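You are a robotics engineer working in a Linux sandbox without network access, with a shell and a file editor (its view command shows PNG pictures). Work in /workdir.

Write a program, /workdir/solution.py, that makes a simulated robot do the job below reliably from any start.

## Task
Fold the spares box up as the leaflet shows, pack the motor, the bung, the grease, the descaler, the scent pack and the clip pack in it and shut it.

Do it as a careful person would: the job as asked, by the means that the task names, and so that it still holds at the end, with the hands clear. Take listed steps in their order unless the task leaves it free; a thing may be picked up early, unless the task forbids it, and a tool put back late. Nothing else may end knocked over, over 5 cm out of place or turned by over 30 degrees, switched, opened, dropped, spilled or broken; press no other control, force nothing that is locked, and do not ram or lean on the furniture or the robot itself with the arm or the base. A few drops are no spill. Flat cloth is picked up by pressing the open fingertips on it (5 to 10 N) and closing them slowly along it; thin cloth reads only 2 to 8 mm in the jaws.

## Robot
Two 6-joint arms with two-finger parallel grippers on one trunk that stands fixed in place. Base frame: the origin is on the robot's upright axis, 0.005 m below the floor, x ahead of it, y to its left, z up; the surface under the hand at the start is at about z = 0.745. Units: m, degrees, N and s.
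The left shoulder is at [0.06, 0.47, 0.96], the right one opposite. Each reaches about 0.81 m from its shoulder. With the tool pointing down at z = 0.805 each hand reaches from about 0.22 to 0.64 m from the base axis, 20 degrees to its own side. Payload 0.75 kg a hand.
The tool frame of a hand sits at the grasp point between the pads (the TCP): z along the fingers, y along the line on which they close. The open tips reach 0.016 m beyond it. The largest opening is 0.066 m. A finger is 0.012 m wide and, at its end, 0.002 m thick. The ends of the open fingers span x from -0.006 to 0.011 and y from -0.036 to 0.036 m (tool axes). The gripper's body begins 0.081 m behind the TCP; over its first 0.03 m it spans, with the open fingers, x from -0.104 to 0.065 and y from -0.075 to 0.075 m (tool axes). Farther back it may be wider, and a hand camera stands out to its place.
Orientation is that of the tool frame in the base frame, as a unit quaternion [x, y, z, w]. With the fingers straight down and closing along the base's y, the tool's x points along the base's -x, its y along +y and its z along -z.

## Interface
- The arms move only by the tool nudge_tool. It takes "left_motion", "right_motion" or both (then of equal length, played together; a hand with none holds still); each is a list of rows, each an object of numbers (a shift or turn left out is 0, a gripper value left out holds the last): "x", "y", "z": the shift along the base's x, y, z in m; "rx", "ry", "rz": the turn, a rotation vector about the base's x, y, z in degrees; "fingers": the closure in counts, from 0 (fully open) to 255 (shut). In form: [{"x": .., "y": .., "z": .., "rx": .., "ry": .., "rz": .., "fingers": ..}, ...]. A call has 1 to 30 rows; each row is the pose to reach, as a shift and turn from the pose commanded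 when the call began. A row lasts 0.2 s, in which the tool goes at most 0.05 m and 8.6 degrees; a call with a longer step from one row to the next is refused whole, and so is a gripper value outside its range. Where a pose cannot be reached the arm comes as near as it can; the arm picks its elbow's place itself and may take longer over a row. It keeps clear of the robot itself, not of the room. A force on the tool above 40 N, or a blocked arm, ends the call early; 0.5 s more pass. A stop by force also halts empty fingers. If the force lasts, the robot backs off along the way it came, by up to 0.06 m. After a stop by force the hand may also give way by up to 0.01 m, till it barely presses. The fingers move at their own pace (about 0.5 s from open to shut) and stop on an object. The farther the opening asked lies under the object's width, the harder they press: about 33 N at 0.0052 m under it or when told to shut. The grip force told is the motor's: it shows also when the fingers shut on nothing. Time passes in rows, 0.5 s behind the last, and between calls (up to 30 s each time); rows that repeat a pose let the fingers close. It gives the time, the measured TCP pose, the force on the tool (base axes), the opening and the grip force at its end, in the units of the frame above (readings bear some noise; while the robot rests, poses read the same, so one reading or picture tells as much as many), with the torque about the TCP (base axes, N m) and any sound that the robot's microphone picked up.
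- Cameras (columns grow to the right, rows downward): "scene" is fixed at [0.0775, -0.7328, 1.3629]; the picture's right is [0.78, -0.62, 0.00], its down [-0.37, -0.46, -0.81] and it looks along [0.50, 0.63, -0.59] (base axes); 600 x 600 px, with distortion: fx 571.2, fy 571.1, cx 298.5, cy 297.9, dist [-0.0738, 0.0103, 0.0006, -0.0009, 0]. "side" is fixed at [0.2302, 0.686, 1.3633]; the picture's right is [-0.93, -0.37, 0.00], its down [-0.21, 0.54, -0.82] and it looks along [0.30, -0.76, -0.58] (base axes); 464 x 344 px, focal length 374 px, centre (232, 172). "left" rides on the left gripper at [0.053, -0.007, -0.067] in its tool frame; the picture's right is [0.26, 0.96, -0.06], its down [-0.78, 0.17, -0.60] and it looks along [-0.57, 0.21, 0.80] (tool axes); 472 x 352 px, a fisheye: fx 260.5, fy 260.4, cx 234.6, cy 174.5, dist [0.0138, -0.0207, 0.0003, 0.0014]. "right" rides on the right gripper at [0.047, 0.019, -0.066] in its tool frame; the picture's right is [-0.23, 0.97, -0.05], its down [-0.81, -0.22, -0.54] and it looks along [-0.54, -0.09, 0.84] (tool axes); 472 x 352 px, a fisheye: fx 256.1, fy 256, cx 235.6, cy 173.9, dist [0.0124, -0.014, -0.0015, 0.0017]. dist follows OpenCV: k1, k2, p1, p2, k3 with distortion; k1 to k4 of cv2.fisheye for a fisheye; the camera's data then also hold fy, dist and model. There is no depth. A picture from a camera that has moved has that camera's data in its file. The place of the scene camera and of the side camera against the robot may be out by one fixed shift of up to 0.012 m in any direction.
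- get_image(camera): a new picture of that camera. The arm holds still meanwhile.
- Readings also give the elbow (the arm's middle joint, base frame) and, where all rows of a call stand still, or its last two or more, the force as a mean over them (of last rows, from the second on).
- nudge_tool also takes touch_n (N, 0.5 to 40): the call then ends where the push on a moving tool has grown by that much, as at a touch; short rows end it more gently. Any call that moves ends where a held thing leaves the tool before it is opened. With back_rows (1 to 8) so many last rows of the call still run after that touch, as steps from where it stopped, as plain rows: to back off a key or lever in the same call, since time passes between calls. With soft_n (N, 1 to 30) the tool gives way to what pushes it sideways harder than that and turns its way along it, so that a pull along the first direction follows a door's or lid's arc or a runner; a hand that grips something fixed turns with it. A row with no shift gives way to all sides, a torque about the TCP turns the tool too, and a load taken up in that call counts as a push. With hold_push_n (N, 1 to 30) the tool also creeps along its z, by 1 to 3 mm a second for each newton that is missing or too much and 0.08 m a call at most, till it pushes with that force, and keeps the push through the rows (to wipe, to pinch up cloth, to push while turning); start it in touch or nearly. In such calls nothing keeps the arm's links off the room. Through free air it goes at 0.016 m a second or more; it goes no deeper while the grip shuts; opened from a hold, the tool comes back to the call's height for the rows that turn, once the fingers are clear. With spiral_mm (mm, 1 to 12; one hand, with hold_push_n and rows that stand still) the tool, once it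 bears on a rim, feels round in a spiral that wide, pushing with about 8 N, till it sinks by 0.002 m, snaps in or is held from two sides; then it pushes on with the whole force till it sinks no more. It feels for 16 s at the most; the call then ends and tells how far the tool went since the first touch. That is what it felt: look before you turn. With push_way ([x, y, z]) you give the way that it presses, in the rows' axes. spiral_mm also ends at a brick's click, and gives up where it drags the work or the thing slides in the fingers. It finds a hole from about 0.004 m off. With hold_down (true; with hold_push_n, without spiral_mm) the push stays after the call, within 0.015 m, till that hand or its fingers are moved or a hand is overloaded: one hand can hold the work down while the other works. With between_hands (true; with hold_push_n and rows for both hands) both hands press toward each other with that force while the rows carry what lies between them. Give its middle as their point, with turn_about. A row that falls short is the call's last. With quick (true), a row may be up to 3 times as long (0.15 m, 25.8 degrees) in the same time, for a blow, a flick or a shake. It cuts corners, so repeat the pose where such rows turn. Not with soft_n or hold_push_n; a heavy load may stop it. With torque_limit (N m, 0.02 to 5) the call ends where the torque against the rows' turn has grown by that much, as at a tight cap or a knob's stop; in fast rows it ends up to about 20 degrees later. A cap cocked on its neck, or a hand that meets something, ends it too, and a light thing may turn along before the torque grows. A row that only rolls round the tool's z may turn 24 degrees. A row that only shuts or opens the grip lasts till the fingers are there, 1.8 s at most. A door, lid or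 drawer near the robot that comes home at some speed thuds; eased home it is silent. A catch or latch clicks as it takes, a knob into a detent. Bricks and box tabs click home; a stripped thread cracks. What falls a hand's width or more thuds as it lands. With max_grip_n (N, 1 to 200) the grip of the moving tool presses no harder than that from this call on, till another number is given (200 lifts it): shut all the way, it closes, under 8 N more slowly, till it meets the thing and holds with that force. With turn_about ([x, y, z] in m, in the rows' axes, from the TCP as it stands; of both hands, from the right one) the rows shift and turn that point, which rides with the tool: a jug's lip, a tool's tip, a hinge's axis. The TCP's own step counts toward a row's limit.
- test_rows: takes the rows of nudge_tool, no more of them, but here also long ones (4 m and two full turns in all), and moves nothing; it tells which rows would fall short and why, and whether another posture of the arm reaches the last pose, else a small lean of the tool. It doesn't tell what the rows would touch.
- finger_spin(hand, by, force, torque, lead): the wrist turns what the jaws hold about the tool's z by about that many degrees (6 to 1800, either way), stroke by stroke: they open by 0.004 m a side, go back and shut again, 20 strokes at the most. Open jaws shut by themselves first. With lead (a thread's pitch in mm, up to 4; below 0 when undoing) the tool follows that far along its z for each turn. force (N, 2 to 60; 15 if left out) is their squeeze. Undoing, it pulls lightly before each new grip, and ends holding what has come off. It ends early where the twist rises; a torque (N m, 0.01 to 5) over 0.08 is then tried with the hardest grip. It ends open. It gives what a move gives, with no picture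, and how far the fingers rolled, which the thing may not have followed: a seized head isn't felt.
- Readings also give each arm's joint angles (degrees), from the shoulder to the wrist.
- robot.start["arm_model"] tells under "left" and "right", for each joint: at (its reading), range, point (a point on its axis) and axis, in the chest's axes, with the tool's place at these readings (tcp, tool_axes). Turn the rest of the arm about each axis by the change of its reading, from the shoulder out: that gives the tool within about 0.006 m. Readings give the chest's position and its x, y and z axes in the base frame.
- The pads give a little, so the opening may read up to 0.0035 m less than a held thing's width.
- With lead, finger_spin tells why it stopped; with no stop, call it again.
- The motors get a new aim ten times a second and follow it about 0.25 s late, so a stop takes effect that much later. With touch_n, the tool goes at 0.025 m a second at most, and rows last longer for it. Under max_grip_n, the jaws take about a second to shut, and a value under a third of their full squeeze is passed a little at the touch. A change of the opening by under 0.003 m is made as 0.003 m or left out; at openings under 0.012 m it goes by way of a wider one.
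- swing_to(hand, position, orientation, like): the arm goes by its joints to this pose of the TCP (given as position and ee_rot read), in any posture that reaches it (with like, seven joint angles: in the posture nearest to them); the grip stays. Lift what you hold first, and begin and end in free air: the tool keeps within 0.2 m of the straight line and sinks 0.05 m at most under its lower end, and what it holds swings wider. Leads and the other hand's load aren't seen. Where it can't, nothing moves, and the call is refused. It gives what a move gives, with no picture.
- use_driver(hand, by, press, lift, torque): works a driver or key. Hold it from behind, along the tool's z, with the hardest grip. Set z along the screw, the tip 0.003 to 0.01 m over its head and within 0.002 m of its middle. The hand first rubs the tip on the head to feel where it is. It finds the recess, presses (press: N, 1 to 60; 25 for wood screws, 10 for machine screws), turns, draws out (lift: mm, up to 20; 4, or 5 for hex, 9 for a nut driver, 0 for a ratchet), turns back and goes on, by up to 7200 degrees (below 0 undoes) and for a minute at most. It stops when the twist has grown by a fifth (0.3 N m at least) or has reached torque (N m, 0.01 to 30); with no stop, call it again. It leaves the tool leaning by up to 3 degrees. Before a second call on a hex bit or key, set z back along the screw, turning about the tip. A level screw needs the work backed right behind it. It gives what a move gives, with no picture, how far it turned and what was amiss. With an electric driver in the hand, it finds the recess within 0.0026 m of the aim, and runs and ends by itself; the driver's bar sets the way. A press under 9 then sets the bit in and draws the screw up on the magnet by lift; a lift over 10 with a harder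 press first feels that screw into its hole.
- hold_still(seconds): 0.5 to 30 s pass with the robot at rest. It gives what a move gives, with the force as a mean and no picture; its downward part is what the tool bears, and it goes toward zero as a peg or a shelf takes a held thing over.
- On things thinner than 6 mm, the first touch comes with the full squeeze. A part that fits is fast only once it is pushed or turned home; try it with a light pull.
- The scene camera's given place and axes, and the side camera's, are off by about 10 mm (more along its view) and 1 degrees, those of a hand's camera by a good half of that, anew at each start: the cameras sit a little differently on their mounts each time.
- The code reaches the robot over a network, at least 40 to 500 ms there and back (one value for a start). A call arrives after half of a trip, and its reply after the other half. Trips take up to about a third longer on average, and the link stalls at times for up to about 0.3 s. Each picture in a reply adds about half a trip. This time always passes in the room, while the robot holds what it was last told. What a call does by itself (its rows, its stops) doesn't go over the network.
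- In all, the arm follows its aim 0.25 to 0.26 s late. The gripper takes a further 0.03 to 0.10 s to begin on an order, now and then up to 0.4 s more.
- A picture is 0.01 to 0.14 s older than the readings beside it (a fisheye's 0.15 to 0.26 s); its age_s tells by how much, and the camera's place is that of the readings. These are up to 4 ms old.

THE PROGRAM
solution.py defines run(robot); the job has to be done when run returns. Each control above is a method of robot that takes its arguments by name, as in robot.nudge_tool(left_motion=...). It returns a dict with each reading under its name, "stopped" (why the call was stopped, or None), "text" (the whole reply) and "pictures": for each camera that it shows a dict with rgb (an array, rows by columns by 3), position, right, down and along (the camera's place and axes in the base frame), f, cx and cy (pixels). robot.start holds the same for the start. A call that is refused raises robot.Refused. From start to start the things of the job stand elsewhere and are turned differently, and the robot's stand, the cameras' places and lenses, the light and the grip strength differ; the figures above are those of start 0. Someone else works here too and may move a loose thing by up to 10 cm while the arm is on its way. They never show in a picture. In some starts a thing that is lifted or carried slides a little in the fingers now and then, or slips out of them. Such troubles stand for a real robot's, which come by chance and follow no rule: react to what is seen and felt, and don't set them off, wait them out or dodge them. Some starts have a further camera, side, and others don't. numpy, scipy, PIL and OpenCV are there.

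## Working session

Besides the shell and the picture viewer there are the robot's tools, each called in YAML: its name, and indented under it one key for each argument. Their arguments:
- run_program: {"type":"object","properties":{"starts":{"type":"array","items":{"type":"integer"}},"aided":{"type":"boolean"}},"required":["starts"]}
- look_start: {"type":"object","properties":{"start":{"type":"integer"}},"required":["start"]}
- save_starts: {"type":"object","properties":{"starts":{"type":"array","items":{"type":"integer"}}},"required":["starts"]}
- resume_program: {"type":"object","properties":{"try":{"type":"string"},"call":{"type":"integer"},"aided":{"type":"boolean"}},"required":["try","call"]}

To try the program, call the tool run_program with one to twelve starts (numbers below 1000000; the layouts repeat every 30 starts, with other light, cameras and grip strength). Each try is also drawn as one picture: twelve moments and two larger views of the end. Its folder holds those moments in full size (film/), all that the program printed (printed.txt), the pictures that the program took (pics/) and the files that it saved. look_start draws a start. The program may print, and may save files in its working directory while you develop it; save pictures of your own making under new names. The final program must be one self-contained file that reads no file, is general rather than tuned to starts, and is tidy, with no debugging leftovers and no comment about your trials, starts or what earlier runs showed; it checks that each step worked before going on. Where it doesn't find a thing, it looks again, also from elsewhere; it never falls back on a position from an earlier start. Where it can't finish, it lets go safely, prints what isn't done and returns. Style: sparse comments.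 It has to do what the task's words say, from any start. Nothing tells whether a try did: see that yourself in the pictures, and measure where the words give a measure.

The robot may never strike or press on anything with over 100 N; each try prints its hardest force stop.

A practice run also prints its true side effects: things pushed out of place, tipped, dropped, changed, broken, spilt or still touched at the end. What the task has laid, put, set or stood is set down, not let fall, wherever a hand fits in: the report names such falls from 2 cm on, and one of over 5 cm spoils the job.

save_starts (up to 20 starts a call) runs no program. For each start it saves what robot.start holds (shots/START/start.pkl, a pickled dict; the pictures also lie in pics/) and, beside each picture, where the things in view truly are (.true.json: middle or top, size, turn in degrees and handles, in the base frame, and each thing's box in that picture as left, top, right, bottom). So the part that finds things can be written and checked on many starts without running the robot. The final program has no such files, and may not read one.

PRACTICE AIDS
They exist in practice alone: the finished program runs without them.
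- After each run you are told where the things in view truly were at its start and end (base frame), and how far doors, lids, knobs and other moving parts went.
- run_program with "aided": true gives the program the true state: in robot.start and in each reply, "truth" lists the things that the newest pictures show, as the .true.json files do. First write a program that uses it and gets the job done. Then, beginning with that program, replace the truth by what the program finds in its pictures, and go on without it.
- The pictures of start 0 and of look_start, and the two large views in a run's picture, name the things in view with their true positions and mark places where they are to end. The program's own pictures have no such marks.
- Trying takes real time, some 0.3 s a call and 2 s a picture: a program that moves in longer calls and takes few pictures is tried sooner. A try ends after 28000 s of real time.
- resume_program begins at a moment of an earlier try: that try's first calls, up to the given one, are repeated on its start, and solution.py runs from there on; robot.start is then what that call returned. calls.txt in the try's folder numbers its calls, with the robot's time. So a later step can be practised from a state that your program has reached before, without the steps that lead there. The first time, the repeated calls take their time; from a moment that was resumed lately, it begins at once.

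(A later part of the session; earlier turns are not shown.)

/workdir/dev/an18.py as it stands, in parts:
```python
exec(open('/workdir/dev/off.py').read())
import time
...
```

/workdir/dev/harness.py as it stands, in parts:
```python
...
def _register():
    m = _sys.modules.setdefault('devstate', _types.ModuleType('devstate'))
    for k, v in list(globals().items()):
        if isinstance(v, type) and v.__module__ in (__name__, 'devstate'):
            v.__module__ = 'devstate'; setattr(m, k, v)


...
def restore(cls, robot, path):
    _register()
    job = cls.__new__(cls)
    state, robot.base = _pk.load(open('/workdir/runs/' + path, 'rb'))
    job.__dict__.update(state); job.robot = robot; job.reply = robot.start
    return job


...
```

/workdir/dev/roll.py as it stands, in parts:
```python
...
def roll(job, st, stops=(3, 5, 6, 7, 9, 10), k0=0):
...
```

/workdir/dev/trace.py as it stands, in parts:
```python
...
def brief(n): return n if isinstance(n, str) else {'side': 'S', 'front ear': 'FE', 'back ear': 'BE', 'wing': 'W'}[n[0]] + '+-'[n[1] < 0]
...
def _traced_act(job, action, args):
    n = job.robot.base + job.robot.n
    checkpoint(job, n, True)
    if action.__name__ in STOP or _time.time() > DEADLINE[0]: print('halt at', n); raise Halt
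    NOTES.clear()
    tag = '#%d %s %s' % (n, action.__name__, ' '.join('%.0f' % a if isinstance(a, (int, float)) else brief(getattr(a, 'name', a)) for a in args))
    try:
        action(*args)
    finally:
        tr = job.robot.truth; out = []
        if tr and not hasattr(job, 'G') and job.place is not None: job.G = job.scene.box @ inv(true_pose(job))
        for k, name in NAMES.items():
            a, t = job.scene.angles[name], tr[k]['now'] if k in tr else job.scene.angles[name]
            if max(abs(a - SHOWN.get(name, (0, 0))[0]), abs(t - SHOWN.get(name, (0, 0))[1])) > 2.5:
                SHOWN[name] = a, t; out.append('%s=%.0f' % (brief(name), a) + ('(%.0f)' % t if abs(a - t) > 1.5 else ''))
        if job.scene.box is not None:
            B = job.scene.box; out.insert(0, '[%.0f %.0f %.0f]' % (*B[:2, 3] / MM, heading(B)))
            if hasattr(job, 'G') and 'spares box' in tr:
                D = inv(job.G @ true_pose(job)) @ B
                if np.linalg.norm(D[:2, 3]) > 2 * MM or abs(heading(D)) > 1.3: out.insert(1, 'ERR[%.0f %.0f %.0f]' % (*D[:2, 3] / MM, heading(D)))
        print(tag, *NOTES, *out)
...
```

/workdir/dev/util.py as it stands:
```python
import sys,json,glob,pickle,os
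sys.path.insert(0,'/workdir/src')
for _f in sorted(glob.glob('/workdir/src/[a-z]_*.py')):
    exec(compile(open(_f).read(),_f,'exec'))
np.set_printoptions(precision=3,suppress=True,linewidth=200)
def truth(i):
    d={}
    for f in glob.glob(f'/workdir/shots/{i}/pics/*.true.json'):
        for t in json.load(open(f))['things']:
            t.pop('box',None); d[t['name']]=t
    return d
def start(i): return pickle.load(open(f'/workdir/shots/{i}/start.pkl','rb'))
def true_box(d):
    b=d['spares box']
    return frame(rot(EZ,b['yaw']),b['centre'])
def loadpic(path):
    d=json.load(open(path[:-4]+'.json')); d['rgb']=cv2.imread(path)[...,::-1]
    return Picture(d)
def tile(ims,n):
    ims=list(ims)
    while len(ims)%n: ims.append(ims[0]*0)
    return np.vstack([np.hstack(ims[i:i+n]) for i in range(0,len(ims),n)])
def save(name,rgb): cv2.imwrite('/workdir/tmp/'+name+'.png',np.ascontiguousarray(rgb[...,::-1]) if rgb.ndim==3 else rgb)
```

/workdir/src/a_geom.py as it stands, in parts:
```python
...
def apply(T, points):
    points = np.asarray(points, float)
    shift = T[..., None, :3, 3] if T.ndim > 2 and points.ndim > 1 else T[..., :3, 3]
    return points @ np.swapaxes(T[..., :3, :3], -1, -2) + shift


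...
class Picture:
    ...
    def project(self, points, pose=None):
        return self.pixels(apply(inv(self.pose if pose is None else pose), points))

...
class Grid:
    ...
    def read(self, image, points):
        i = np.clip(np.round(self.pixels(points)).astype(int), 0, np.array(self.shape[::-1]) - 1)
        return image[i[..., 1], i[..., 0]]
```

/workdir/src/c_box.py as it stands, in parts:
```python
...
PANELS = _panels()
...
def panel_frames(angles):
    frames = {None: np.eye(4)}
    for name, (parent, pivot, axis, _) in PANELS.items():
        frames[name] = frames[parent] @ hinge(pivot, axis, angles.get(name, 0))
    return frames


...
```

run_program:
  starts: [5,14]
  aided: true

```text
start 5: the program ran to its end; ended at 689 s after 282 calls; force stops 1, the hardest at 40 N; side effects: spares is still touched; picture: runs/054_start5/film.png
truly, at the start (base frame, m): spares box middle [0.441, -0.019, 0.737], turned 23.0 degrees; motor middle [0.377, 0.462, 0.75], turned -144.0 degrees; spares box inside top [0.44, -0.018, 0.739], turned 23.0 degrees; bung middle [0.411, -0.296, 0.747], turned -5.0 degrees; grease middle [0.634, 0.261, 0.746], turned -15.0 degrees; descaler middle [0.536, -0.295, 0.746], turned 62.0 degrees; scent pack middle [0.36, 0.365, 0.748], turned 23.0 degrees; clip pack middle [0.518, -0.425, 0.744], turned -135.0 degrees; spares box left front ear middle [0.376, -0.164, 0.737], turned to -0.0 degrees (shut 90.0, open 0.0); spares box left side middle [0.333, -0.066, 0.737], turned to 0.0 degrees (shut 90.0, open 0.0); spares box lid middle [0.358, 0.173, 0.737], turned to 0.0 degrees (shut 90.0, open 0.0); spares box front wall middle [0.483, -0.118, 0.737], turned to -0.0 degrees (shut 90.0,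 open 0.0); spares box wall top middle [0.495, -0.144, 0.737], turned to -0.0 degrees (shut 90.0, open 0.0); spares box lid flap middle [0.319, 0.262, 0.737], turned to 0.0 degrees (shut 90.0, open 0.0); spares box right lid wing middle [0.455, 0.218, 0.737], turned to 0.0 degrees (shut 90.0, open 0.0); spares box left back ear middle [0.291, 0.033, 0.737], turned to 0.0 degrees (shut 90.0, open 0.0)
truly, at the end (base frame, m): spares box middle [0.395, 0.002, 0.737], turned -2.0 degrees; motor middle [0.377, 0.462, 0.75], turned -144.0 degrees; spares box inside top [0.395, 0.004, 0.739], turned -2.0 degrees; bung middle [0.411, -0.296, 0.747], turned -5.0 degrees; grease middle [0.634, 0.261, 0.746], turned -15.0 degrees; descaler middle [0.536, -0.295, 0.746], turned 62.0 degrees; scent pack middle [0.479, 0.433, 0.748], turned -6.0 degrees; clip pack middle [0.518, -0.425, 0.744], turned -135.0 degrees; spares box back wall middle [0.399, 0.109, 0.737], turned to 0.0 degrees (shut 90.0, open 0.0); spares box left side middle [0.299, 0.006, 0.763], turned to 81.5 degrees (shut 90.0, open 0.0); spares box right side middle [0.498, -0.002, 0.76], turned to 61.0 degrees (shut 90.0, open 0.0); spares box left back ear middle [0.293, 0.111, 0.761], turned to -21.2 degrees (shut 90.0, open 0.0); spares box right back ear middle [0.503, 0.105, 0.76], turned to 0.0 degrees (shut 90.0, open 0.0); spares box front wall middle [0.39, -0.105, 0.737], turned to -0.0 degrees (shut 90.0, open 0.0); spares box wall top middle [0.389, -0.134, 0.737], turned to 0.8 degrees (shut 90.0, open 0.0); spares box left front ear middle [0.287, -0.1, 0.761], turned to -15.4 degrees (shut 90.0, open 0.0)
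truly, parts that move: spares box left front ear turns from 90 (shut) to 0 (open) degrees: -0 at the start, -35.6 to 33.7 on the way, -15.4 at the end; spares box left side turns from 90 (shut) to 0 (open) degrees: 0 at the start, 0 to 148.7 on the way, 81.5 at the end; spares box lid turns from 90 (shut) to 0 (open) degrees: 0 at the start, -0.1 to 0 on the way, 0 at the end; spares box front wall turns from 90 (shut) to 0 (open) degrees: -0 at the start, -4.2 to 0.5 on the way, -0 at the end; spares box wall top turns from 90 (shut) to 0 (open) degrees: -0 at the start, -0 to 3.1 on the way, 0.8 at the end; spares box lid flap turns from 90 (shut) to 0 (open) degrees: 0 at the start, 0 to 0 on the way, 0 at the end; spares box right lid wing turns from 90 (shut) to 0 (open) degrees: 0 at the start, 0 to 0 on the way, 0 at the end; spares box left back ear turns from 90 (shut) to 0 (open) degrees: 0 at the start, -41.1 to 0 on the way, -21.2 at the end
#0 start  [442 -22 23]
#61 set_aside scent pack L-0.0 [442 -22 23]
#77 push_blank  L-0.1 [441 -39 21]
#85 push_blank  R-0.1 [407 7 5]
#94 push_blank  R-0.1 [406 13 4]
#102 push_blank  L-0.1 [397 -7 1]
#111 lift_side 1 L-0.8 R-0.0 [398 -7 2] FE+=19
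#130 lift_side 1 R-1.0 [398 -7 2] S+=20 FE+=24
#140 lift_side -1 R-0.0 [398 -7 1] FE-=13
#152 lift_side -1 R-0.5 [398 -6 1] S-=24
#163 fold_side S- 155 R-0.2 [400 -6 2] S-=76 BE-=-19
#172 fold_side S- 165 R-0.2 [408 -1 5]
#178 fold_side S- 172 R-0.2 [408 -1 5]
folding the sides up: stopped in row 3 (right hand): the force on the tool passed its limit at 40 N (the readings are from after the stop); the commanded pose is now the measured one
#186 fold_side S- 172 L-0.8 R-2.0 [453 13 16] S-=82 FE-=-16
#204 drag_box  L-0.0 [399 1 0]
#217 fold_side S+ 155 L-0.8 R-0.9 [388 3 -4] S+=54
#234 fold_side S+ 165 R-0.2 [383 2 -6] S+=58 FE+=21
#243 drag_box  L-0.0 [401 2 1]
#257 fold_side S+ 172 L-0.8 R-0.4 [398 0 -1] S+=61
#273 fold_side S+ 172 R-0.3 [396 -1 -2]
end call 282 sim 689.0
Traceback (most recent call last):
  File "solution.py", line 2304, in run
    experiment(r)
    ~~~~~~~~~~^^^
  File "solution.py", line 2424, in experiment
    def experiment(robot): go(robot, stop=['pack'], minutes=18)
                           ~~^^^^^^^^^^^^^^^^^^^^^^^^^^^^^^^^^^
  File "solution.py", line 2413, in go
    try: job.work()
         ~~~~~~~~^^
  File "solution.py", line 2256, in work
    raise Trouble("it did not work after several tries")
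devstate.Trouble: it did not work after several tries

real time 595

start 14: the program ran to its end; ended at 632 s after 267 calls; force stops 0; side effects: spares is still touched; picture: runs/054_start14/film.png
truly, at the start (base frame, m): spares box middle [0.401, -0.017, 0.736], turned -6.0 degrees; motor middle [0.439, -0.236, 0.75], turned -29.0 degrees; spares box inside top [0.401, -0.015, 0.737], turned -6.0 degrees; bung middle [0.459, 0.408, 0.745], turned -113.0 degrees; grease middle [0.351, -0.279, 0.745], turned 91.0 degrees; descaler middle [0.306, 0.408, 0.745], turned 24.0 degrees; scent pack middle [0.583, -0.282, 0.747], turned 133.0 degrees; clip pack middle [0.627, 0.394, 0.743], turned -153.0 degrees; spares box left back ear middle [0.295, 0.101, 0.736], turned to 0.0 degrees (shut 90.0, open 0.0); spares box left lid wing middle [0.316, 0.206, 0.736], turned to 0.0 degrees (shut 90.0, open 0.0); spares box back wall middle [0.412, 0.09, 0.736], turned to -0.0 degrees (shut 90.0, open 0.0); spares box lid middle [0.422, 0.192, 0.736], turned to 0.0 degrees (shut 90.0, open 0.0); spares box left front ear middle [0.273, -0.112, 0.736], turned to 0.0 degrees (shut 90.0, open 0.0); spares box front wall middle [0.39, -0.123, 0.736], turned to 0.0 degrees (shut 90.0, open 0.0); spares box wall top middle [0.387, -0.152, 0.736], turned to -0.0 degrees (shut 90.0, open 0.0); spares box inner wall middle [0.384, -0.18, 0.736], turned to -0.0 degrees (shut 90.0, open 0.0)
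truly, at the end (base frame, m): spares box middle [0.39, -0.005, 0.736], turned -5.0 degrees; motor middle [0.459, -0.326, 0.75], turned -8.0 degrees; spares box inside top [0.39, -0.004, 0.737], turned -5.0 degrees; bung middle [0.459, 0.408, 0.745], turned -113.0 degrees; grease middle [0.351, -0.279, 0.745], turned 91.0 degrees; descaler middle [0.306, 0.408, 0.745], turned 24.0 degrees; scent pack middle [0.583, -0.282, 0.747], turned 133.0 degrees; clip pack middle [0.627, 0.394, 0.743], turned -153.0 degrees; spares box back wall middle [0.399, 0.102, 0.736], turned to 0.0 degrees (shut 90.0, open 0.0); spares box right side middle [0.493, -0.014, 0.758], turned to 61.5 degrees (shut 90.0, open 0.0); spares box left side middle [0.297, 0.002, 0.761], turned to 85.5 degrees (shut 90.0, open 0.0); spares box right back ear middle [0.503, 0.093, 0.758], turned to -1.4 degrees (shut 90.0, open 0.0); spares box left back ear middle [0.298, 0.108, 0.761], turned to -14.9 degrees (shut 90.0, open 0.0); spares box front wall middle [0.381, -0.112, 0.736], turned to -0.0 degrees (shut 90.0, open 0.0); spares box right front ear middle [0.478, -0.119, 0.762], turned to 14.8 degrees (shut 90.0, open 0.0); spares box wall top middle [0.379, -0.141, 0.736], turned to 0.5 degrees (shut 90.0, open 0.0)
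truly, parts that move: spares box left back ear turns from 90 (shut) to 0 (open) degrees: 0 at the start, -34.5 to 0 on the way, -14.9 at the end; spares box left lid wing turns from 90 (shut) to 0 (open) degrees: 0 at the start, 0 to 0 on the way, 0 at the end; spares box back wall turns from 90 (shut) to 0 (open) degrees: -0 at the start, -0.4 to 1 on the way, 0 at the end; spares box lid turns from 90 (shut) to 0 (open) degrees: 0 at the start, 0 to 0.2 on the way, 0.2 at the end; spares box left front ear turns from 90 (shut) to 0 (open) degrees: 0 at the start, -34.7 to 43 on the way, -11.2 at the end; spares box front wall turns from 90 (shut) to 0 (open) degrees: 0 at the start, -4.4 to 0.3 on the way, -0 at the end; spares box wall top turns from 90 (shut) to 0 (open) degrees: -0 at the start, -0.1 to 3.2 on the way, 0.5 at the end; spares box inner wall turns from 90 (shut) to 0 (open) degrees: -0 at the start, -0 to 1.2 on the way, 1.2 at the end
#0 start  [405 -15 -6]
#61 set_aside motor R-0.0 [405 -15 -6]
#80 push_blank  L-0.6 [400 -9 -2]
#90 lift_side 1 L-0.8 R-0.0 [401 -9 -2] FE+=16
#109 lift_side 1 R-0.7 [401 -9 -2] S+=24 FE+=18
#119 lift_side -1 R-0.0 [401 -8 -2] FE-=13(0)
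#131 lift_side -1 R-0.5 [413 13 -18] FE-=0
#142 lift_side -1 R-0.1 [413 13 -18] FE-=11
#154 lift_side -1 R-0.8 [413 13 -18] S-=24 FE-=19
#165 fold_side S- 155 L-1.1 R-0.1 [421 10 -15] S-=55
#184 fold_side S- 165 R-0.1 [428 8 -12] S-=59
#193 fold_side S- 172 R-0.2 [435 8 -9] FE-=16
#202 fold_side S- 172 R-0.2 [443 9 -6] S-=63
#210 fold_side S- 172 R-0.3 [444 10 -5] S-=80 FE-=-2 BE-=-7
#219 drag_box  L-0.0 [399 1 -1]
#234 fold_side S- 172 L-0.8 R-0.1 [400 -0 -1] S-=86 BE-=-15
#249 fold_side S+ 155 R-0.7 [397 -3 -3] S+=57
#258 fold_side S+ 165 R-0.2 [394 -4 -5] S+=62 FE+=15
end call 267 sim 631.4
Traceback (most recent call last):
  File "solution.py", line 2304, in run
    experiment(r)
    ~~~~~~~~~~^^^
  File "solution.py", line 2424, in experiment
    def experiment(robot): go(robot, stop=['pack'], minutes=18)
                           ~~^^^^^^^^^^^^^^^^^^^^^^^^^^^^^^^^^^
  File "solution.py", line 2413, in go
    try: job.work()
         ~~~~~~~~^^
  File "solution.py", line 2256, in work
    raise Trouble("it did not work after several tries")
devstate.Trouble: it did not work after several tries

real time 546
```

```bash
cd /workdir && cat > dev/off.py <<'P'
exec(open('/workdir/dev/util.py').read())
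for _f in ('harness','trace','why'): exec(open(f'/workdir/dev/{_f}.py').read())
np.set_printoptions(precision=1,suppress=True,linewidth=200)
class Fake: start=start(21); n=0
def load(ck): return restore(Job, Fake, ck)
def looks(run,first=0,last=99999):
    _register()
    return [dict(_pk.load(open(f,'rb')),n=int(f[-8:-4]),run=run) for f in sorted(glob.glob(f'/workdir/runs/{run}/look_*.pkl')) if first<=int(f[-8:-4])<=last]
def wire(im,p,box,angles,colour=(255,255,0),k=1):
    F=panel_frames(angles)
    for name,(_,_,_,o) in PANELS.items():
        rim=np.linspace(o,np.roll(o,-1,0),6,endpoint=False,axis=1).reshape(-1,2)
        uv=(p.project(apply(box@F[name],np.insert(rim,2,0,1)))+.5)*k-.5
        cv2.polylines(im,[np.round(uv*16).astype(np.int32)],True,colour,1,cv2.LINE_AA,4)
    return im
P
cat > dev/vw.py <<'P'
exec(open('/workdir/dev/off.py').read())
ims=[]
for a in sys.argv[1:]:
    run,ns=a.split(':')
    for n in ns.split(','):
      for l in looks(run,int(n.split('-')[0]),int(n.split('-')[-1])):
        im=l['picture'].rgb.copy(); cv2.putText(im,'%d %s %s'%(l['n'],l['stack'][-1],l['stack'][-1]=='view' and [brief(x) for x in l['names'] or []]),(4,14),0,.5,(255,255,0),1); ims.append(cv2.resize(im,(400,300),interpolation=cv2.INTER_AREA))
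save('a',tile(ims,4))
P
python3 dev/vw.py 054_start14:62-72,90-131,175-184,240-258
```

```text
(no output)
```

View /workdir/tmp/a.png

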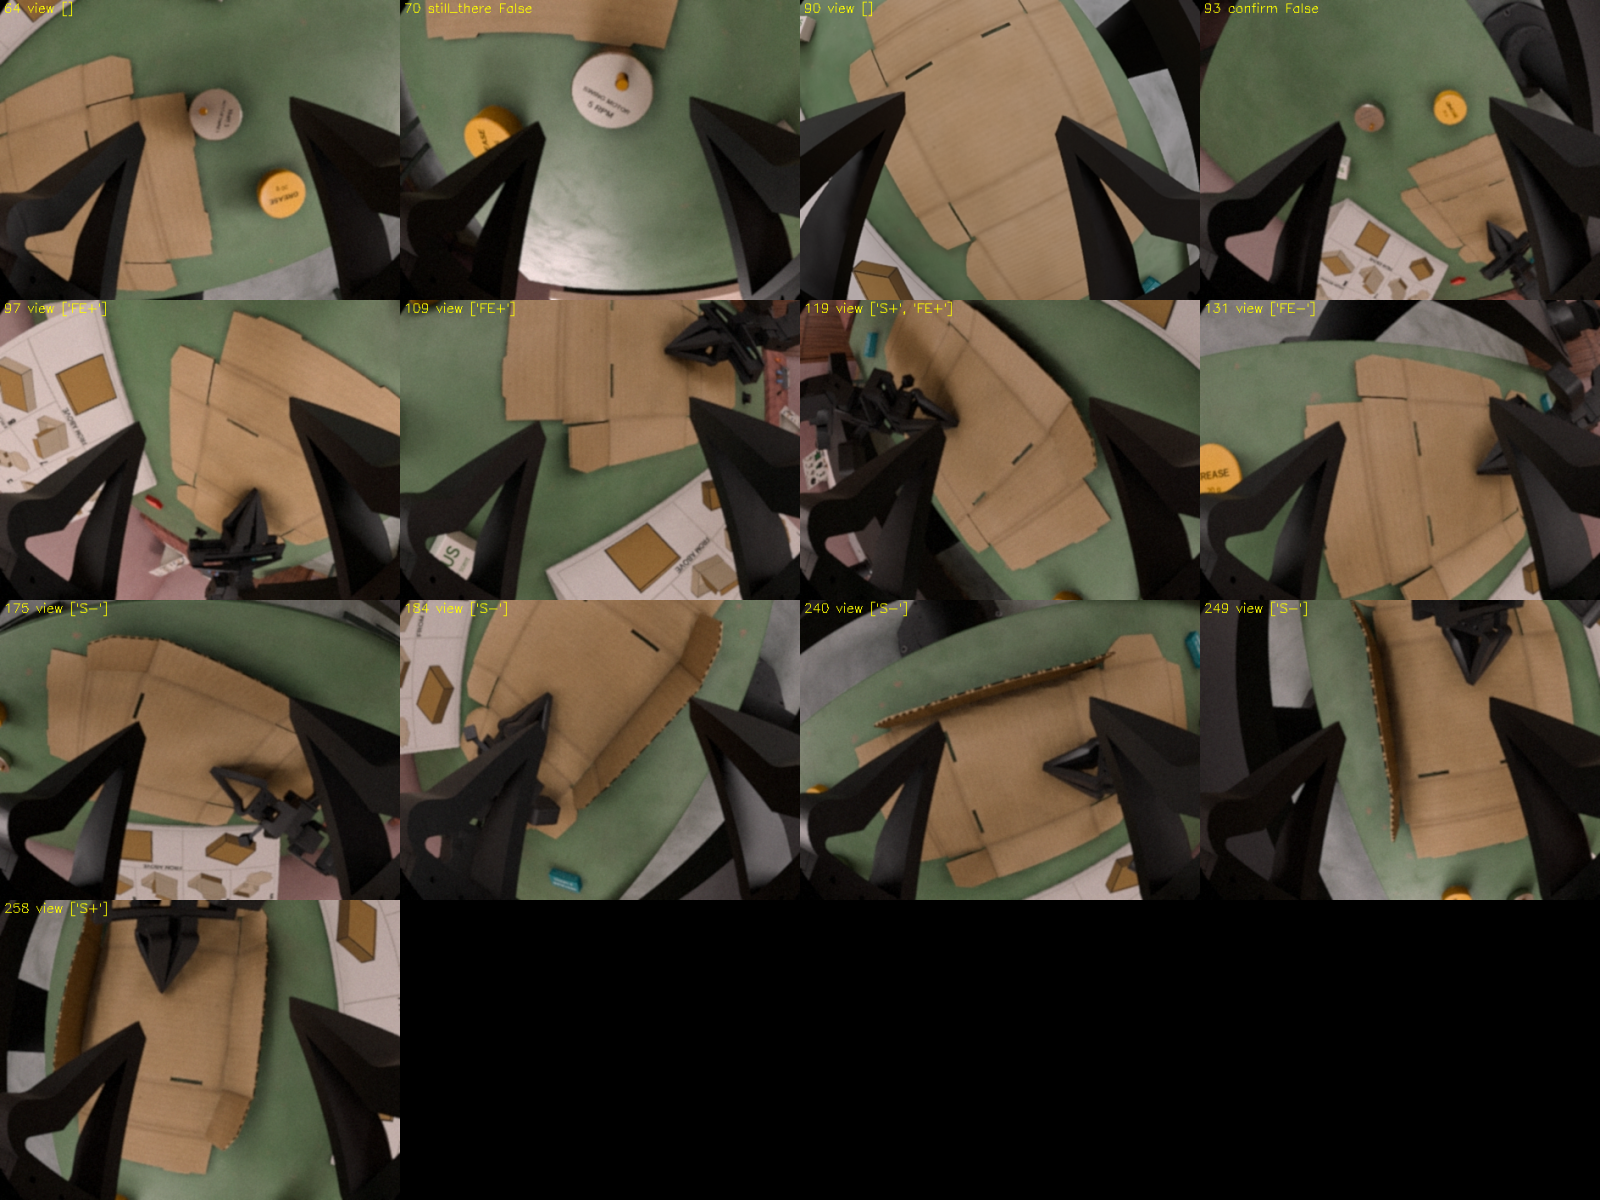

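```bash
cd /workdir && ls && wc -l src/* dev/*.py dev/build.sh && cat dev/build.sh && cat src/a_geom.py src/b_kin.py src/c_box.py
```

```text
__pycache__
dev
pics
runs
shots
solution.py
src
src_old1
src_old2
start0
tmp
   180 src/a_geom.py
    75 src/b_kin.py
    85 src/c_box.py
   251 src/d_arms.py
   125 src/e_blank.py
   228 src/f_plan.py
   187 src/g_survey.py
   140 src/h_things.py
    18 src/i_track.py
   286 src/j_strokes.py
   115 src/k_pack.py
   112 src/l_shift.py
   189 src/m_walls.py
   154 src/n_lid.py
    93 src/z_job.py
     7 dev/aid.py
    27 dev/an1.py
    10 dev/an10.py
     9 dev/an11.py
    15 dev/an12.py
    19 dev/an13.py
    19 dev/an14.py
    11 dev/an15.py
    14 dev/an16.py
    17 dev/an17.py
    35 dev/an18.py
    20 dev/an2.py
    31 dev/an3.py
    24 dev/an4.py
    26 dev/an5.py
    38 dev/an6.py
    29 dev/an7.py
    17 dev/an8.py
    19 dev/an9.py
    19 dev/close.py
    66 dev/dry.py
    26 dev/e1.py
    33 dev/e10.py
    13 dev/e11.py
    33 dev/e12.py
     9 dev/e13.py
    32 dev/e14.py
     6 dev/e15.py
    15 dev/e16.py
    25 dev/e17.py
    16 dev/e18.py
    19 dev/e19.py
    21 dev/e2.py
    17 dev/e20.py
    17 dev/e21.py
    15 dev/e22.py
     3 dev/e23.py
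    20 dev/e24.py
    15 dev/e25.py
    10 dev/e26.py
     9 dev/e3.py
    17 dev/e4.py
    17 dev/e5.py
    30 dev/e6.py
    39 dev/e7.py
    19 dev/e8.py
    29 dev/e9.py
     4 dev/ed.py
     9 dev/fail.py
     7 dev/film.py
    27 dev/fit0.py
    93 dev/harness.py
    15 dev/lead.py
     5 dev/lg.py
    12 dev/lid.py
    17 dev/mont.py
    15 dev/off.py
     9 dev/reach.py
     9 dev/rect.py
    71 dev/roll.py
    10 dev/shorts.py
    55 dev/tools.py
    14 dev/top.py
    16 dev/top2.py
    16 dev/top3.py
    55 dev/trace.py
    23 dev/util.py
     8 dev/vw.py
    15 dev/why.py
     1 dev/x.py
     8 dev/build.sh
  3729 total
#!/bin/bash
cd /workdir
for f in src/[a-z]_*.py; do cat $f; printf '\n\n'; done > solution.py
if [ -n "$1" ]; then cat dev/harness.py "$@" >> solution.py; else python3 - <<'P'
s=open('/workdir/solution.py').read().rstrip()+'\n'; open('/workdir/solution.py','w').write(s)
P
fi
python3 -m py_compile solution.py
import re
from collections import Counter

import cv2
import numpy as np
from scipy import ndimage
from scipy.optimize import least_squares, linear_sum_assignment
from scipy.spatial.transform import Rotation

MM = 0.001
EX, EY, EZ = np.eye(3)


def unit(v):
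    v = np.asarray(v, float)
    return v / np.maximum(np.linalg.norm(v, axis=-1, keepdims=True), 1e-12)


def rot(axis, degrees):
    return cv2.Rodrigues(unit(axis) * np.radians(degrees))[0]


def rotvec(R):
    return Rotation.from_matrix(R).as_rotvec()


def turned(axis, radians):
    """Rotations about a coordinate axis (0, 1 or 2), for any array of angles."""
    i, j = (axis + 1) % 3, (axis + 2) % 3
    R = np.zeros(np.shape(radians) + (3, 3))
    R[..., axis, axis] = 1
    R[..., i, i] = R[..., j, j] = np.cos(radians)
    R[..., j, i] = np.sin(radians)
    R[..., i, j] = -R[..., j, i]
    return R


def frame(R=None, p=(0, 0, 0)):
    R = np.eye(3) if R is None else R
    T = np.zeros(np.broadcast_shapes(R.shape[:-2], np.shape(p)[:-1]) + (4, 4))
    T[..., :3, :3], T[..., :3, 3], T[..., 3, 3] = R, p, 1
    return T


def twist(v):
    return frame(cv2.Rodrigues(np.asarray(v[3:6], float))[0], v[:3])


def inv(T):
    R = np.swapaxes(T[..., :3, :3], -1, -2)
    return frame(R, -(R @ T[..., :3, 3:])[..., 0])


def apply(T, points):
    points = np.asarray(points, float)
    shift = T[..., None, :3, 3] if T.ndim > 2 and points.ndim > 1 else T[..., :3, 3]
    return points @ np.swapaxes(T[..., :3, :3], -1, -2) + shift


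def hinge(point, axis, degrees):
    R = rot(axis, degrees)
    return frame(R, point - R @ point)


def shift(way):
    return frame(None, way)


def flat(x, y, z, degrees):
    return frame(turned(2, np.radians(degrees)), np.stack(np.broadcast_arrays(x, y, z), -1))


def heading(T):
    return np.degrees(np.arctan2(T[..., 1, 0], T[..., 0, 0]))


class Picture:
    """An image with its lens model and the camera pose that came with it."""

    def __init__(self, data):
        self.rgb = np.ascontiguousarray(data["rgb"], np.uint8)
        self.h, self.w = self.rgb.shape[:2]
        self.f = np.array([data["f"], data.get("fy", data["f"])], float)
        self.c = np.array([data["cx"], data["cy"]], float)
        self.fisheye = data.get("model") == "fisheye"
        self.k = np.zeros(5)
        if data.get("dist") is not None:
            self.k[:len(data["dist"])] = data["dist"]
        u, _, vt = np.linalg.svd(np.column_stack([data["right"], data["down"], data["along"]]))
        self.pose = frame(u @ vt, data["position"])

    def _distort(self, xy):
        k1, k2, p1, p2, k3 = self.k
        x, y = xy[..., 0], xy[..., 1]
        r2 = np.minimum(x * x + y * y, 2.0)
        g = 1 + r2 * (k1 + r2 * (k2 + r2 * k3))
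        return np.stack([x * g + 2 * p1 * x * y + p2 * (r2 + 2 * x * x),
                         y * g + p1 * (r2 + 2 * y * y) + 2 * p2 * x * y], -1)

    def _bend(self, t):
        k, t2 = self.k, np.minimum(t * t, 2.0)
        return 1 + t2 * (k[0] + t2 * (k[1] + t2 * (k[2] + t2 * k[3])))

    def pixels(self, local):
        """Pixels of points given in the camera's own frame."""
        if self.fisheye:
            r = np.maximum(np.hypot(local[..., 0], local[..., 1]), 1e-9)
            t = np.arctan2(r, local[..., 2])
            xy = local[..., :2] * (t * self._bend(t) / r)[..., None]
        else:
            xy = self._distort(local[..., :2] / np.maximum(local[..., 2:], 1e-3))
        return xy * self.f + self.c

    def rays(self, uv):
        """Unit rays of pixels in the camera's own frame."""
        xy = (np.asarray(uv, float) - self.c) / self.f
        if self.fisheye:
            r = np.maximum(np.hypot(xy[..., 0], xy[..., 1]), 1e-9)
            t = r
            for _ in range(6):
                t = r / self._bend(t)
            return np.concatenate([xy * (np.sin(t) / r)[..., None], np.cos(t)[..., None]], -1)
        g = xy
        for _ in range(8):
            g = g + xy - self._distort(g)
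        return unit(np.concatenate([g, np.ones_like(g[..., :1])], -1))

    def project(self, points, pose=None):
        return self.pixels(apply(inv(self.pose if pose is None else pose), points))

    def inside(self, uv, margin=2):
        return ((uv[..., 0] >= margin) & (uv[..., 0] <= self.w - 1 - margin)
                & (uv[..., 1] >= margin) & (uv[..., 1] <= self.h - 1 - margin))


def sample(image, uv):
    uv = np.asarray(uv, np.float32)
    grid = uv if uv.ndim == 3 else uv.reshape(-1, 1, 2)
    out = cv2.remap(image, grid[..., 0], grid[..., 1], cv2.INTER_LINEAR, borderMode=cv2.BORDER_CONSTANT)
    return out.reshape(uv.shape[:-1] + image.shape[2:])


def blur(image, sigma):
    return cv2.GaussianBlur(np.asarray(image, np.float32), (0, 0), sigma)


def grown(mask, steps):
    """The mask enlarged by so many pixels, or shrunk for a negative number."""
    kernel = cv2.getStructuringElement(cv2.MORPH_ELLIPSE, (2 * abs(steps) + 1,) * 2)
    return (cv2.dilate if steps > 0 else cv2.erode)(mask.astype(np.uint8), kernel) > 0


def patches(mask, least):
    """The connected parts of a mask that have at least so many pixels."""
    labels, _ = ndimage.label(mask)
    return (np.bincount(labels.ravel()) >= least)[labels] & mask


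def hull_mask(shape, pixels):
    hull = cv2.convexHull(np.round(np.asarray(pixels) * 16).astype(np.int32))
    return cv2.fillConvexPoly(np.zeros(shape, np.uint8), hull, 1, shift=4) > 0


class Grid:
    """Square cells on a part of the table; columns run along x, rows along y."""

    def __init__(self, low, high, cell):
        self.low, self.cell = np.array(low, float), cell
        self.xy = np.stack(np.meshgrid(*(np.arange(a, b, cell) for a, b in zip(low, high))), -1)
        self.shape = self.xy.shape[:2]

    def points(self, z):
        return np.insert(self.xy, 2, z, 2)

    def pixels(self, points):
        return (np.asarray(points)[..., :2] - self.low) / self.cell

    def read(self, image, points):
        i = np.clip(np.round(self.pixels(points)).astype(int), 0, np.array(self.shape[::-1]) - 1)
        return image[i[..., 1], i[..., 0]]
SHOULDER = np.array([0.06, 0.47, 0.96])
UPPER_ARM = np.array([0.05955, 0.0, 0.3])
FOREARM, WRIST = 0.3, 0.1997
JOINT_RANGE = np.radians([[-175, 175], [-104, 70], [2, 178], [-175, 175], [-105, 126], [-175, 175]])
EASY_POSTURE = np.radians([0, 0, 90, 0, 90, 0])
SIDE = {"left": 1, "right": -1}


def joints_of(reading, hand):
    """The six moving joints in radians, with the same senses for both arms."""
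    q = np.radians(np.delete(np.array(reading[hand + "_joint angles"], float), 2))
    return q * [-SIDE[hand], 1, 1, -SIDE[hand], 1, -SIDE[hand]]


def chain(hand, q):
    """Tool pose, and a point and the axis of each joint."""
    q = np.moveaxis(q, -1, 0)
    R2 = turned(2, q[0]) @ turned(1, q[1])
    R3 = R2 @ turned(1, q[2])
    R5 = R3 @ turned(2, q[3]) @ turned(1, q[4])
    shoulder = SHOULDER * [1, SIDE[hand], 1] + 0 * R2[..., 0]
    elbow = shoulder + R2 @ UPPER_ARM
    wrist = elbow + R3[..., 2] * FOREARM
    tool = frame(R5 @ turned(2, q[5]), wrist + R5[..., 2] * WRIST)
    points = np.stack([shoulder, shoulder, elbow, wrist, wrist, wrist], -2)
    axes = np.stack([EZ + 0 * wrist, R2[..., 1], R2[..., 1], R3[..., 2], R5[..., 1], R5[..., 2]], -2)
    return tool, points, axes


def solve_arm(hand, T, near=None):
    """Joint angles for tool poses, and the reach that is left in metres."""
    d = T[..., :3, 3] - T[..., :3, 2] * WRIST - SHOULDER * [1, SIDE[hand], 1]
    span, upper = np.linalg.norm(d, axis=-1), np.linalg.norm(UPPER_ARM)
    crook = np.arctan2(UPPER_ARM[0], UPPER_ARM[2])
    at_shoulder = np.arccos(np.clip((upper ** 2 + span ** 2 - FOREARM ** 2) / (2 * upper * span), -1, 1))
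    at_elbow = np.arccos(np.clip((upper ** 2 + FOREARM ** 2 - span ** 2) / (2 * upper * FOREARM), -1, 1))
    q = [np.arctan2(d[..., 1], d[..., 0]), np.arctan2(np.hypot(d[..., 0], d[..., 1]), d[..., 2]) - at_shoulder - crook,
         np.pi - at_elbow + crook]
    W = turned(1, -q[1] - q[2]) @ turned(2, -q[0]) @ T[..., :3, :3]
    q = np.stack(q + [np.arctan2(W[..., 1, 2], W[..., 0, 2]), np.arccos(np.clip(W[..., 2, 2], -1, 1)),
                      np.arctan2(W[..., 2, 1], -W[..., 2, 0])], -1)
    near, weights = (EASY_POSTURE, [0, 0, 0, 1, 0.5, 0]) if near is None else (near, np.ones(6))
    a, b = [o - 2 * np.pi * np.round((o - near) / (2 * np.pi))
            for o in (q, q * [1, 1, 1, 1, -1, 1] + [0, 0, 0, np.pi, 0, np.pi])]
    return np.where((abs(a - near) @ weights < abs(b - near) @ weights)[..., None], a, b), upper + FOREARM - span


def posture_margin(q, spare):
    """1 or more for an easy posture, below 0 for one that cannot be used."""
    limits = np.degrees(np.minimum(q - JOINT_RANGE[:, 0], JOINT_RANGE[:, 1] - q).min(-1))
    bend = np.abs(np.degrees(q[..., 4]))
    return np.minimum((spare - 0.004) / 0.025, np.min([(limits - 4) / 15, (bend - 9) / 15, (102 - bend) / 8], 0))


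def aim(z, x):
    """Tool orientation with its fingers along z and its camera side toward x."""
    z = unit(z)
    y = unit(np.cross(z, x))
    return np.column_stack([np.cross(y, z), y, z])


def pointing(azimuth, tilt, roll):
    """Tool orientation: fingers tilted from straight down toward the azimuth, then rolled.

    At roll 0 the hand camera is underneath, on the side away from the azimuth."""
    return turned(2, np.radians(azimuth)) @ turned(1, np.radians(180 - tilt)) @ turned(2, np.radians(roll))


def _orientations(step=10):
    ways = [(azimuth, tilt, roll) for tilt in range(0, 101, step) for roll in range(0, 360, 15)
            for azimuth in np.linspace(0, 360, 1 + round(360 / step * np.sin(np.radians(tilt))), endpoint=False)]
    return pointing(*np.transpose(ways))


ORIENTATIONS = _orientations()
# Box frame: origin in the middle of the bottom panel, y toward the lid, z up; lengths in mm.
HALF_CARD = 1.6


def _mirrored(half):
    return half + [(-x, y) for x, y in reversed(half)]


def _panels():
    """name: (parent, point on the crease, axis of folding, outline in the flat blank)."""
    panels = {
        "bottom": (None, (0, 0), EX, _mirrored([(91.6, -81.6), (91.6, 81.6)])),
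        "front": ("bottom", (0, -81.6), -EX, _mirrored([(93.2, -132.6), (93.2, -81.6)])),
        "rim": ("front", (0, -132.6), -EX, _mirrored([(89.3, -139.2), (89.3, -132.6)])),
        "inner": ("rim", (0, -139.2), -EX,
                  _mirrored([(33, -188.3), (35, -191.4), (66, -191.4), (68, -188.3), (86.6, -188.3), (89.3, -139.2)])),
        "back": ("bottom", (0, 81.6), EX, _mirrored([(91.6, 81.6), (91.6, 132.6)])),
        "lid": ("back", (0, 132.6), EX, _mirrored([(87, 132.6), (87, 285.3)])),
        "flap": ("lid", (0, 285.3), EX, _mirrored([(82, 285.3), (70, 328.8)])),
    }
    for s in (-1, 1):
        def sided(points):
            return [(s * x, y) for x, y in points][::s]
        panels["side", s] = ("bottom", (s * 91.6, 0), -s * EY, sided([(91.6, -78), (143, -78), (143, 78), (91.6, 78)]))
        panels["front ear", s] = (("side", s), (0, -78), -EX,
                                  sided([(95, -137.5), (131.2, -137.5), (141.2, -118), (141.2, -78), (95, -78)]))
        panels["back ear", s] = (("side", s), (0, 78), EX,
                                 sided([(95, 78), (141.2, 78), (141.2, 116.5), (131, 135.8), (95, 135.8)]))
        panels["wing", s] = ("lid", (s * 87, 0), -s * EY,
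                             sided([(87, 137.4), (101.5, 142.7), (113.5, 155.3), (123, 170.8), (130, 187.3),
                                    (130, 262.3), (87, 279.7)]))
    return {name: (parent, np.append(pivot, 0) * MM, axis, np.array(outline, float) * MM)
            for name, (parent, pivot, axis, outline) in panels.items()}


PANELS = _panels()
SLABS = {name: (np.append(outline.min(0), -HALF_CARD * MM), np.append(outline.max(0), HALF_CARD * MM))
         for name, (_, _, _, outline) in PANELS.items()}
CREASES = {name: frame(np.column_stack([np.cross(EZ, axis), EZ, axis]), pivot)
           for name, (_, pivot, axis, _) in PANELS.items()}


def panel_frames(angles):
    frames = {None: np.eye(4)}
    for name, (parent, pivot, axis, _) in PANELS.items():
        frames[name] = frames[parent] @ hinge(pivot, axis, angles.get(name, 0))
    return frames


def within(outline, points):
    x, y = points[..., 0, None], points[..., 1, None]
    a, b = outline, np.roll(outline, -1, 0)
    crossing = (a[:, 1] > y) != (b[:, 1] > y)
    at = a[:, 0] + (y - a[:, 1]) * (b[:, 0] - a[:, 0]) / (b[:, 1] - a[:, 1] + 1e-12)
    return (crossing & (x < at)).sum(-1) % 2 == 1


def _cut_edges(step=5 * MM):
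    """name: points along the panel's cut edges, with their outward normals."""
    edges = {}
    for name, (_, _, _, outline) in PANELS.items():
        points, normals = [], []
        for a, b in zip(outline, np.roll(outline, -1, 0)):
            count = int(np.linalg.norm(b - a) / step)
            normal = unit([b[1] - a[1], a[0] - b[0]])
            for i in range(count):
                p = a + (b - a) * (i + 0.5) / count
                if not any(within(other[3], p + normal * 0.3 * MM) for other in PANELS.values()):
                    points.append([*p, 0])
                    normals.append([*normal, 0])
        edges[name] = np.reshape(points, (-1, 3)), np.reshape(normals, (-1, 3))
    return edges


CUT_EDGES = _cut_edges()


def _blank_outline():
    points = np.vstack([e[0] for e in CUT_EDGES.values()])
    normals = np.vstack([e[1] for e in CUT_EDGES.values()])
    free = ~np.any([within(p[3], points + normals * 6 * MM) for p in PANELS.values()], 0)
    return points[free] + EZ * HALF_CARD * MM, normals[free]


OUTLINE = _blank_outline()
```

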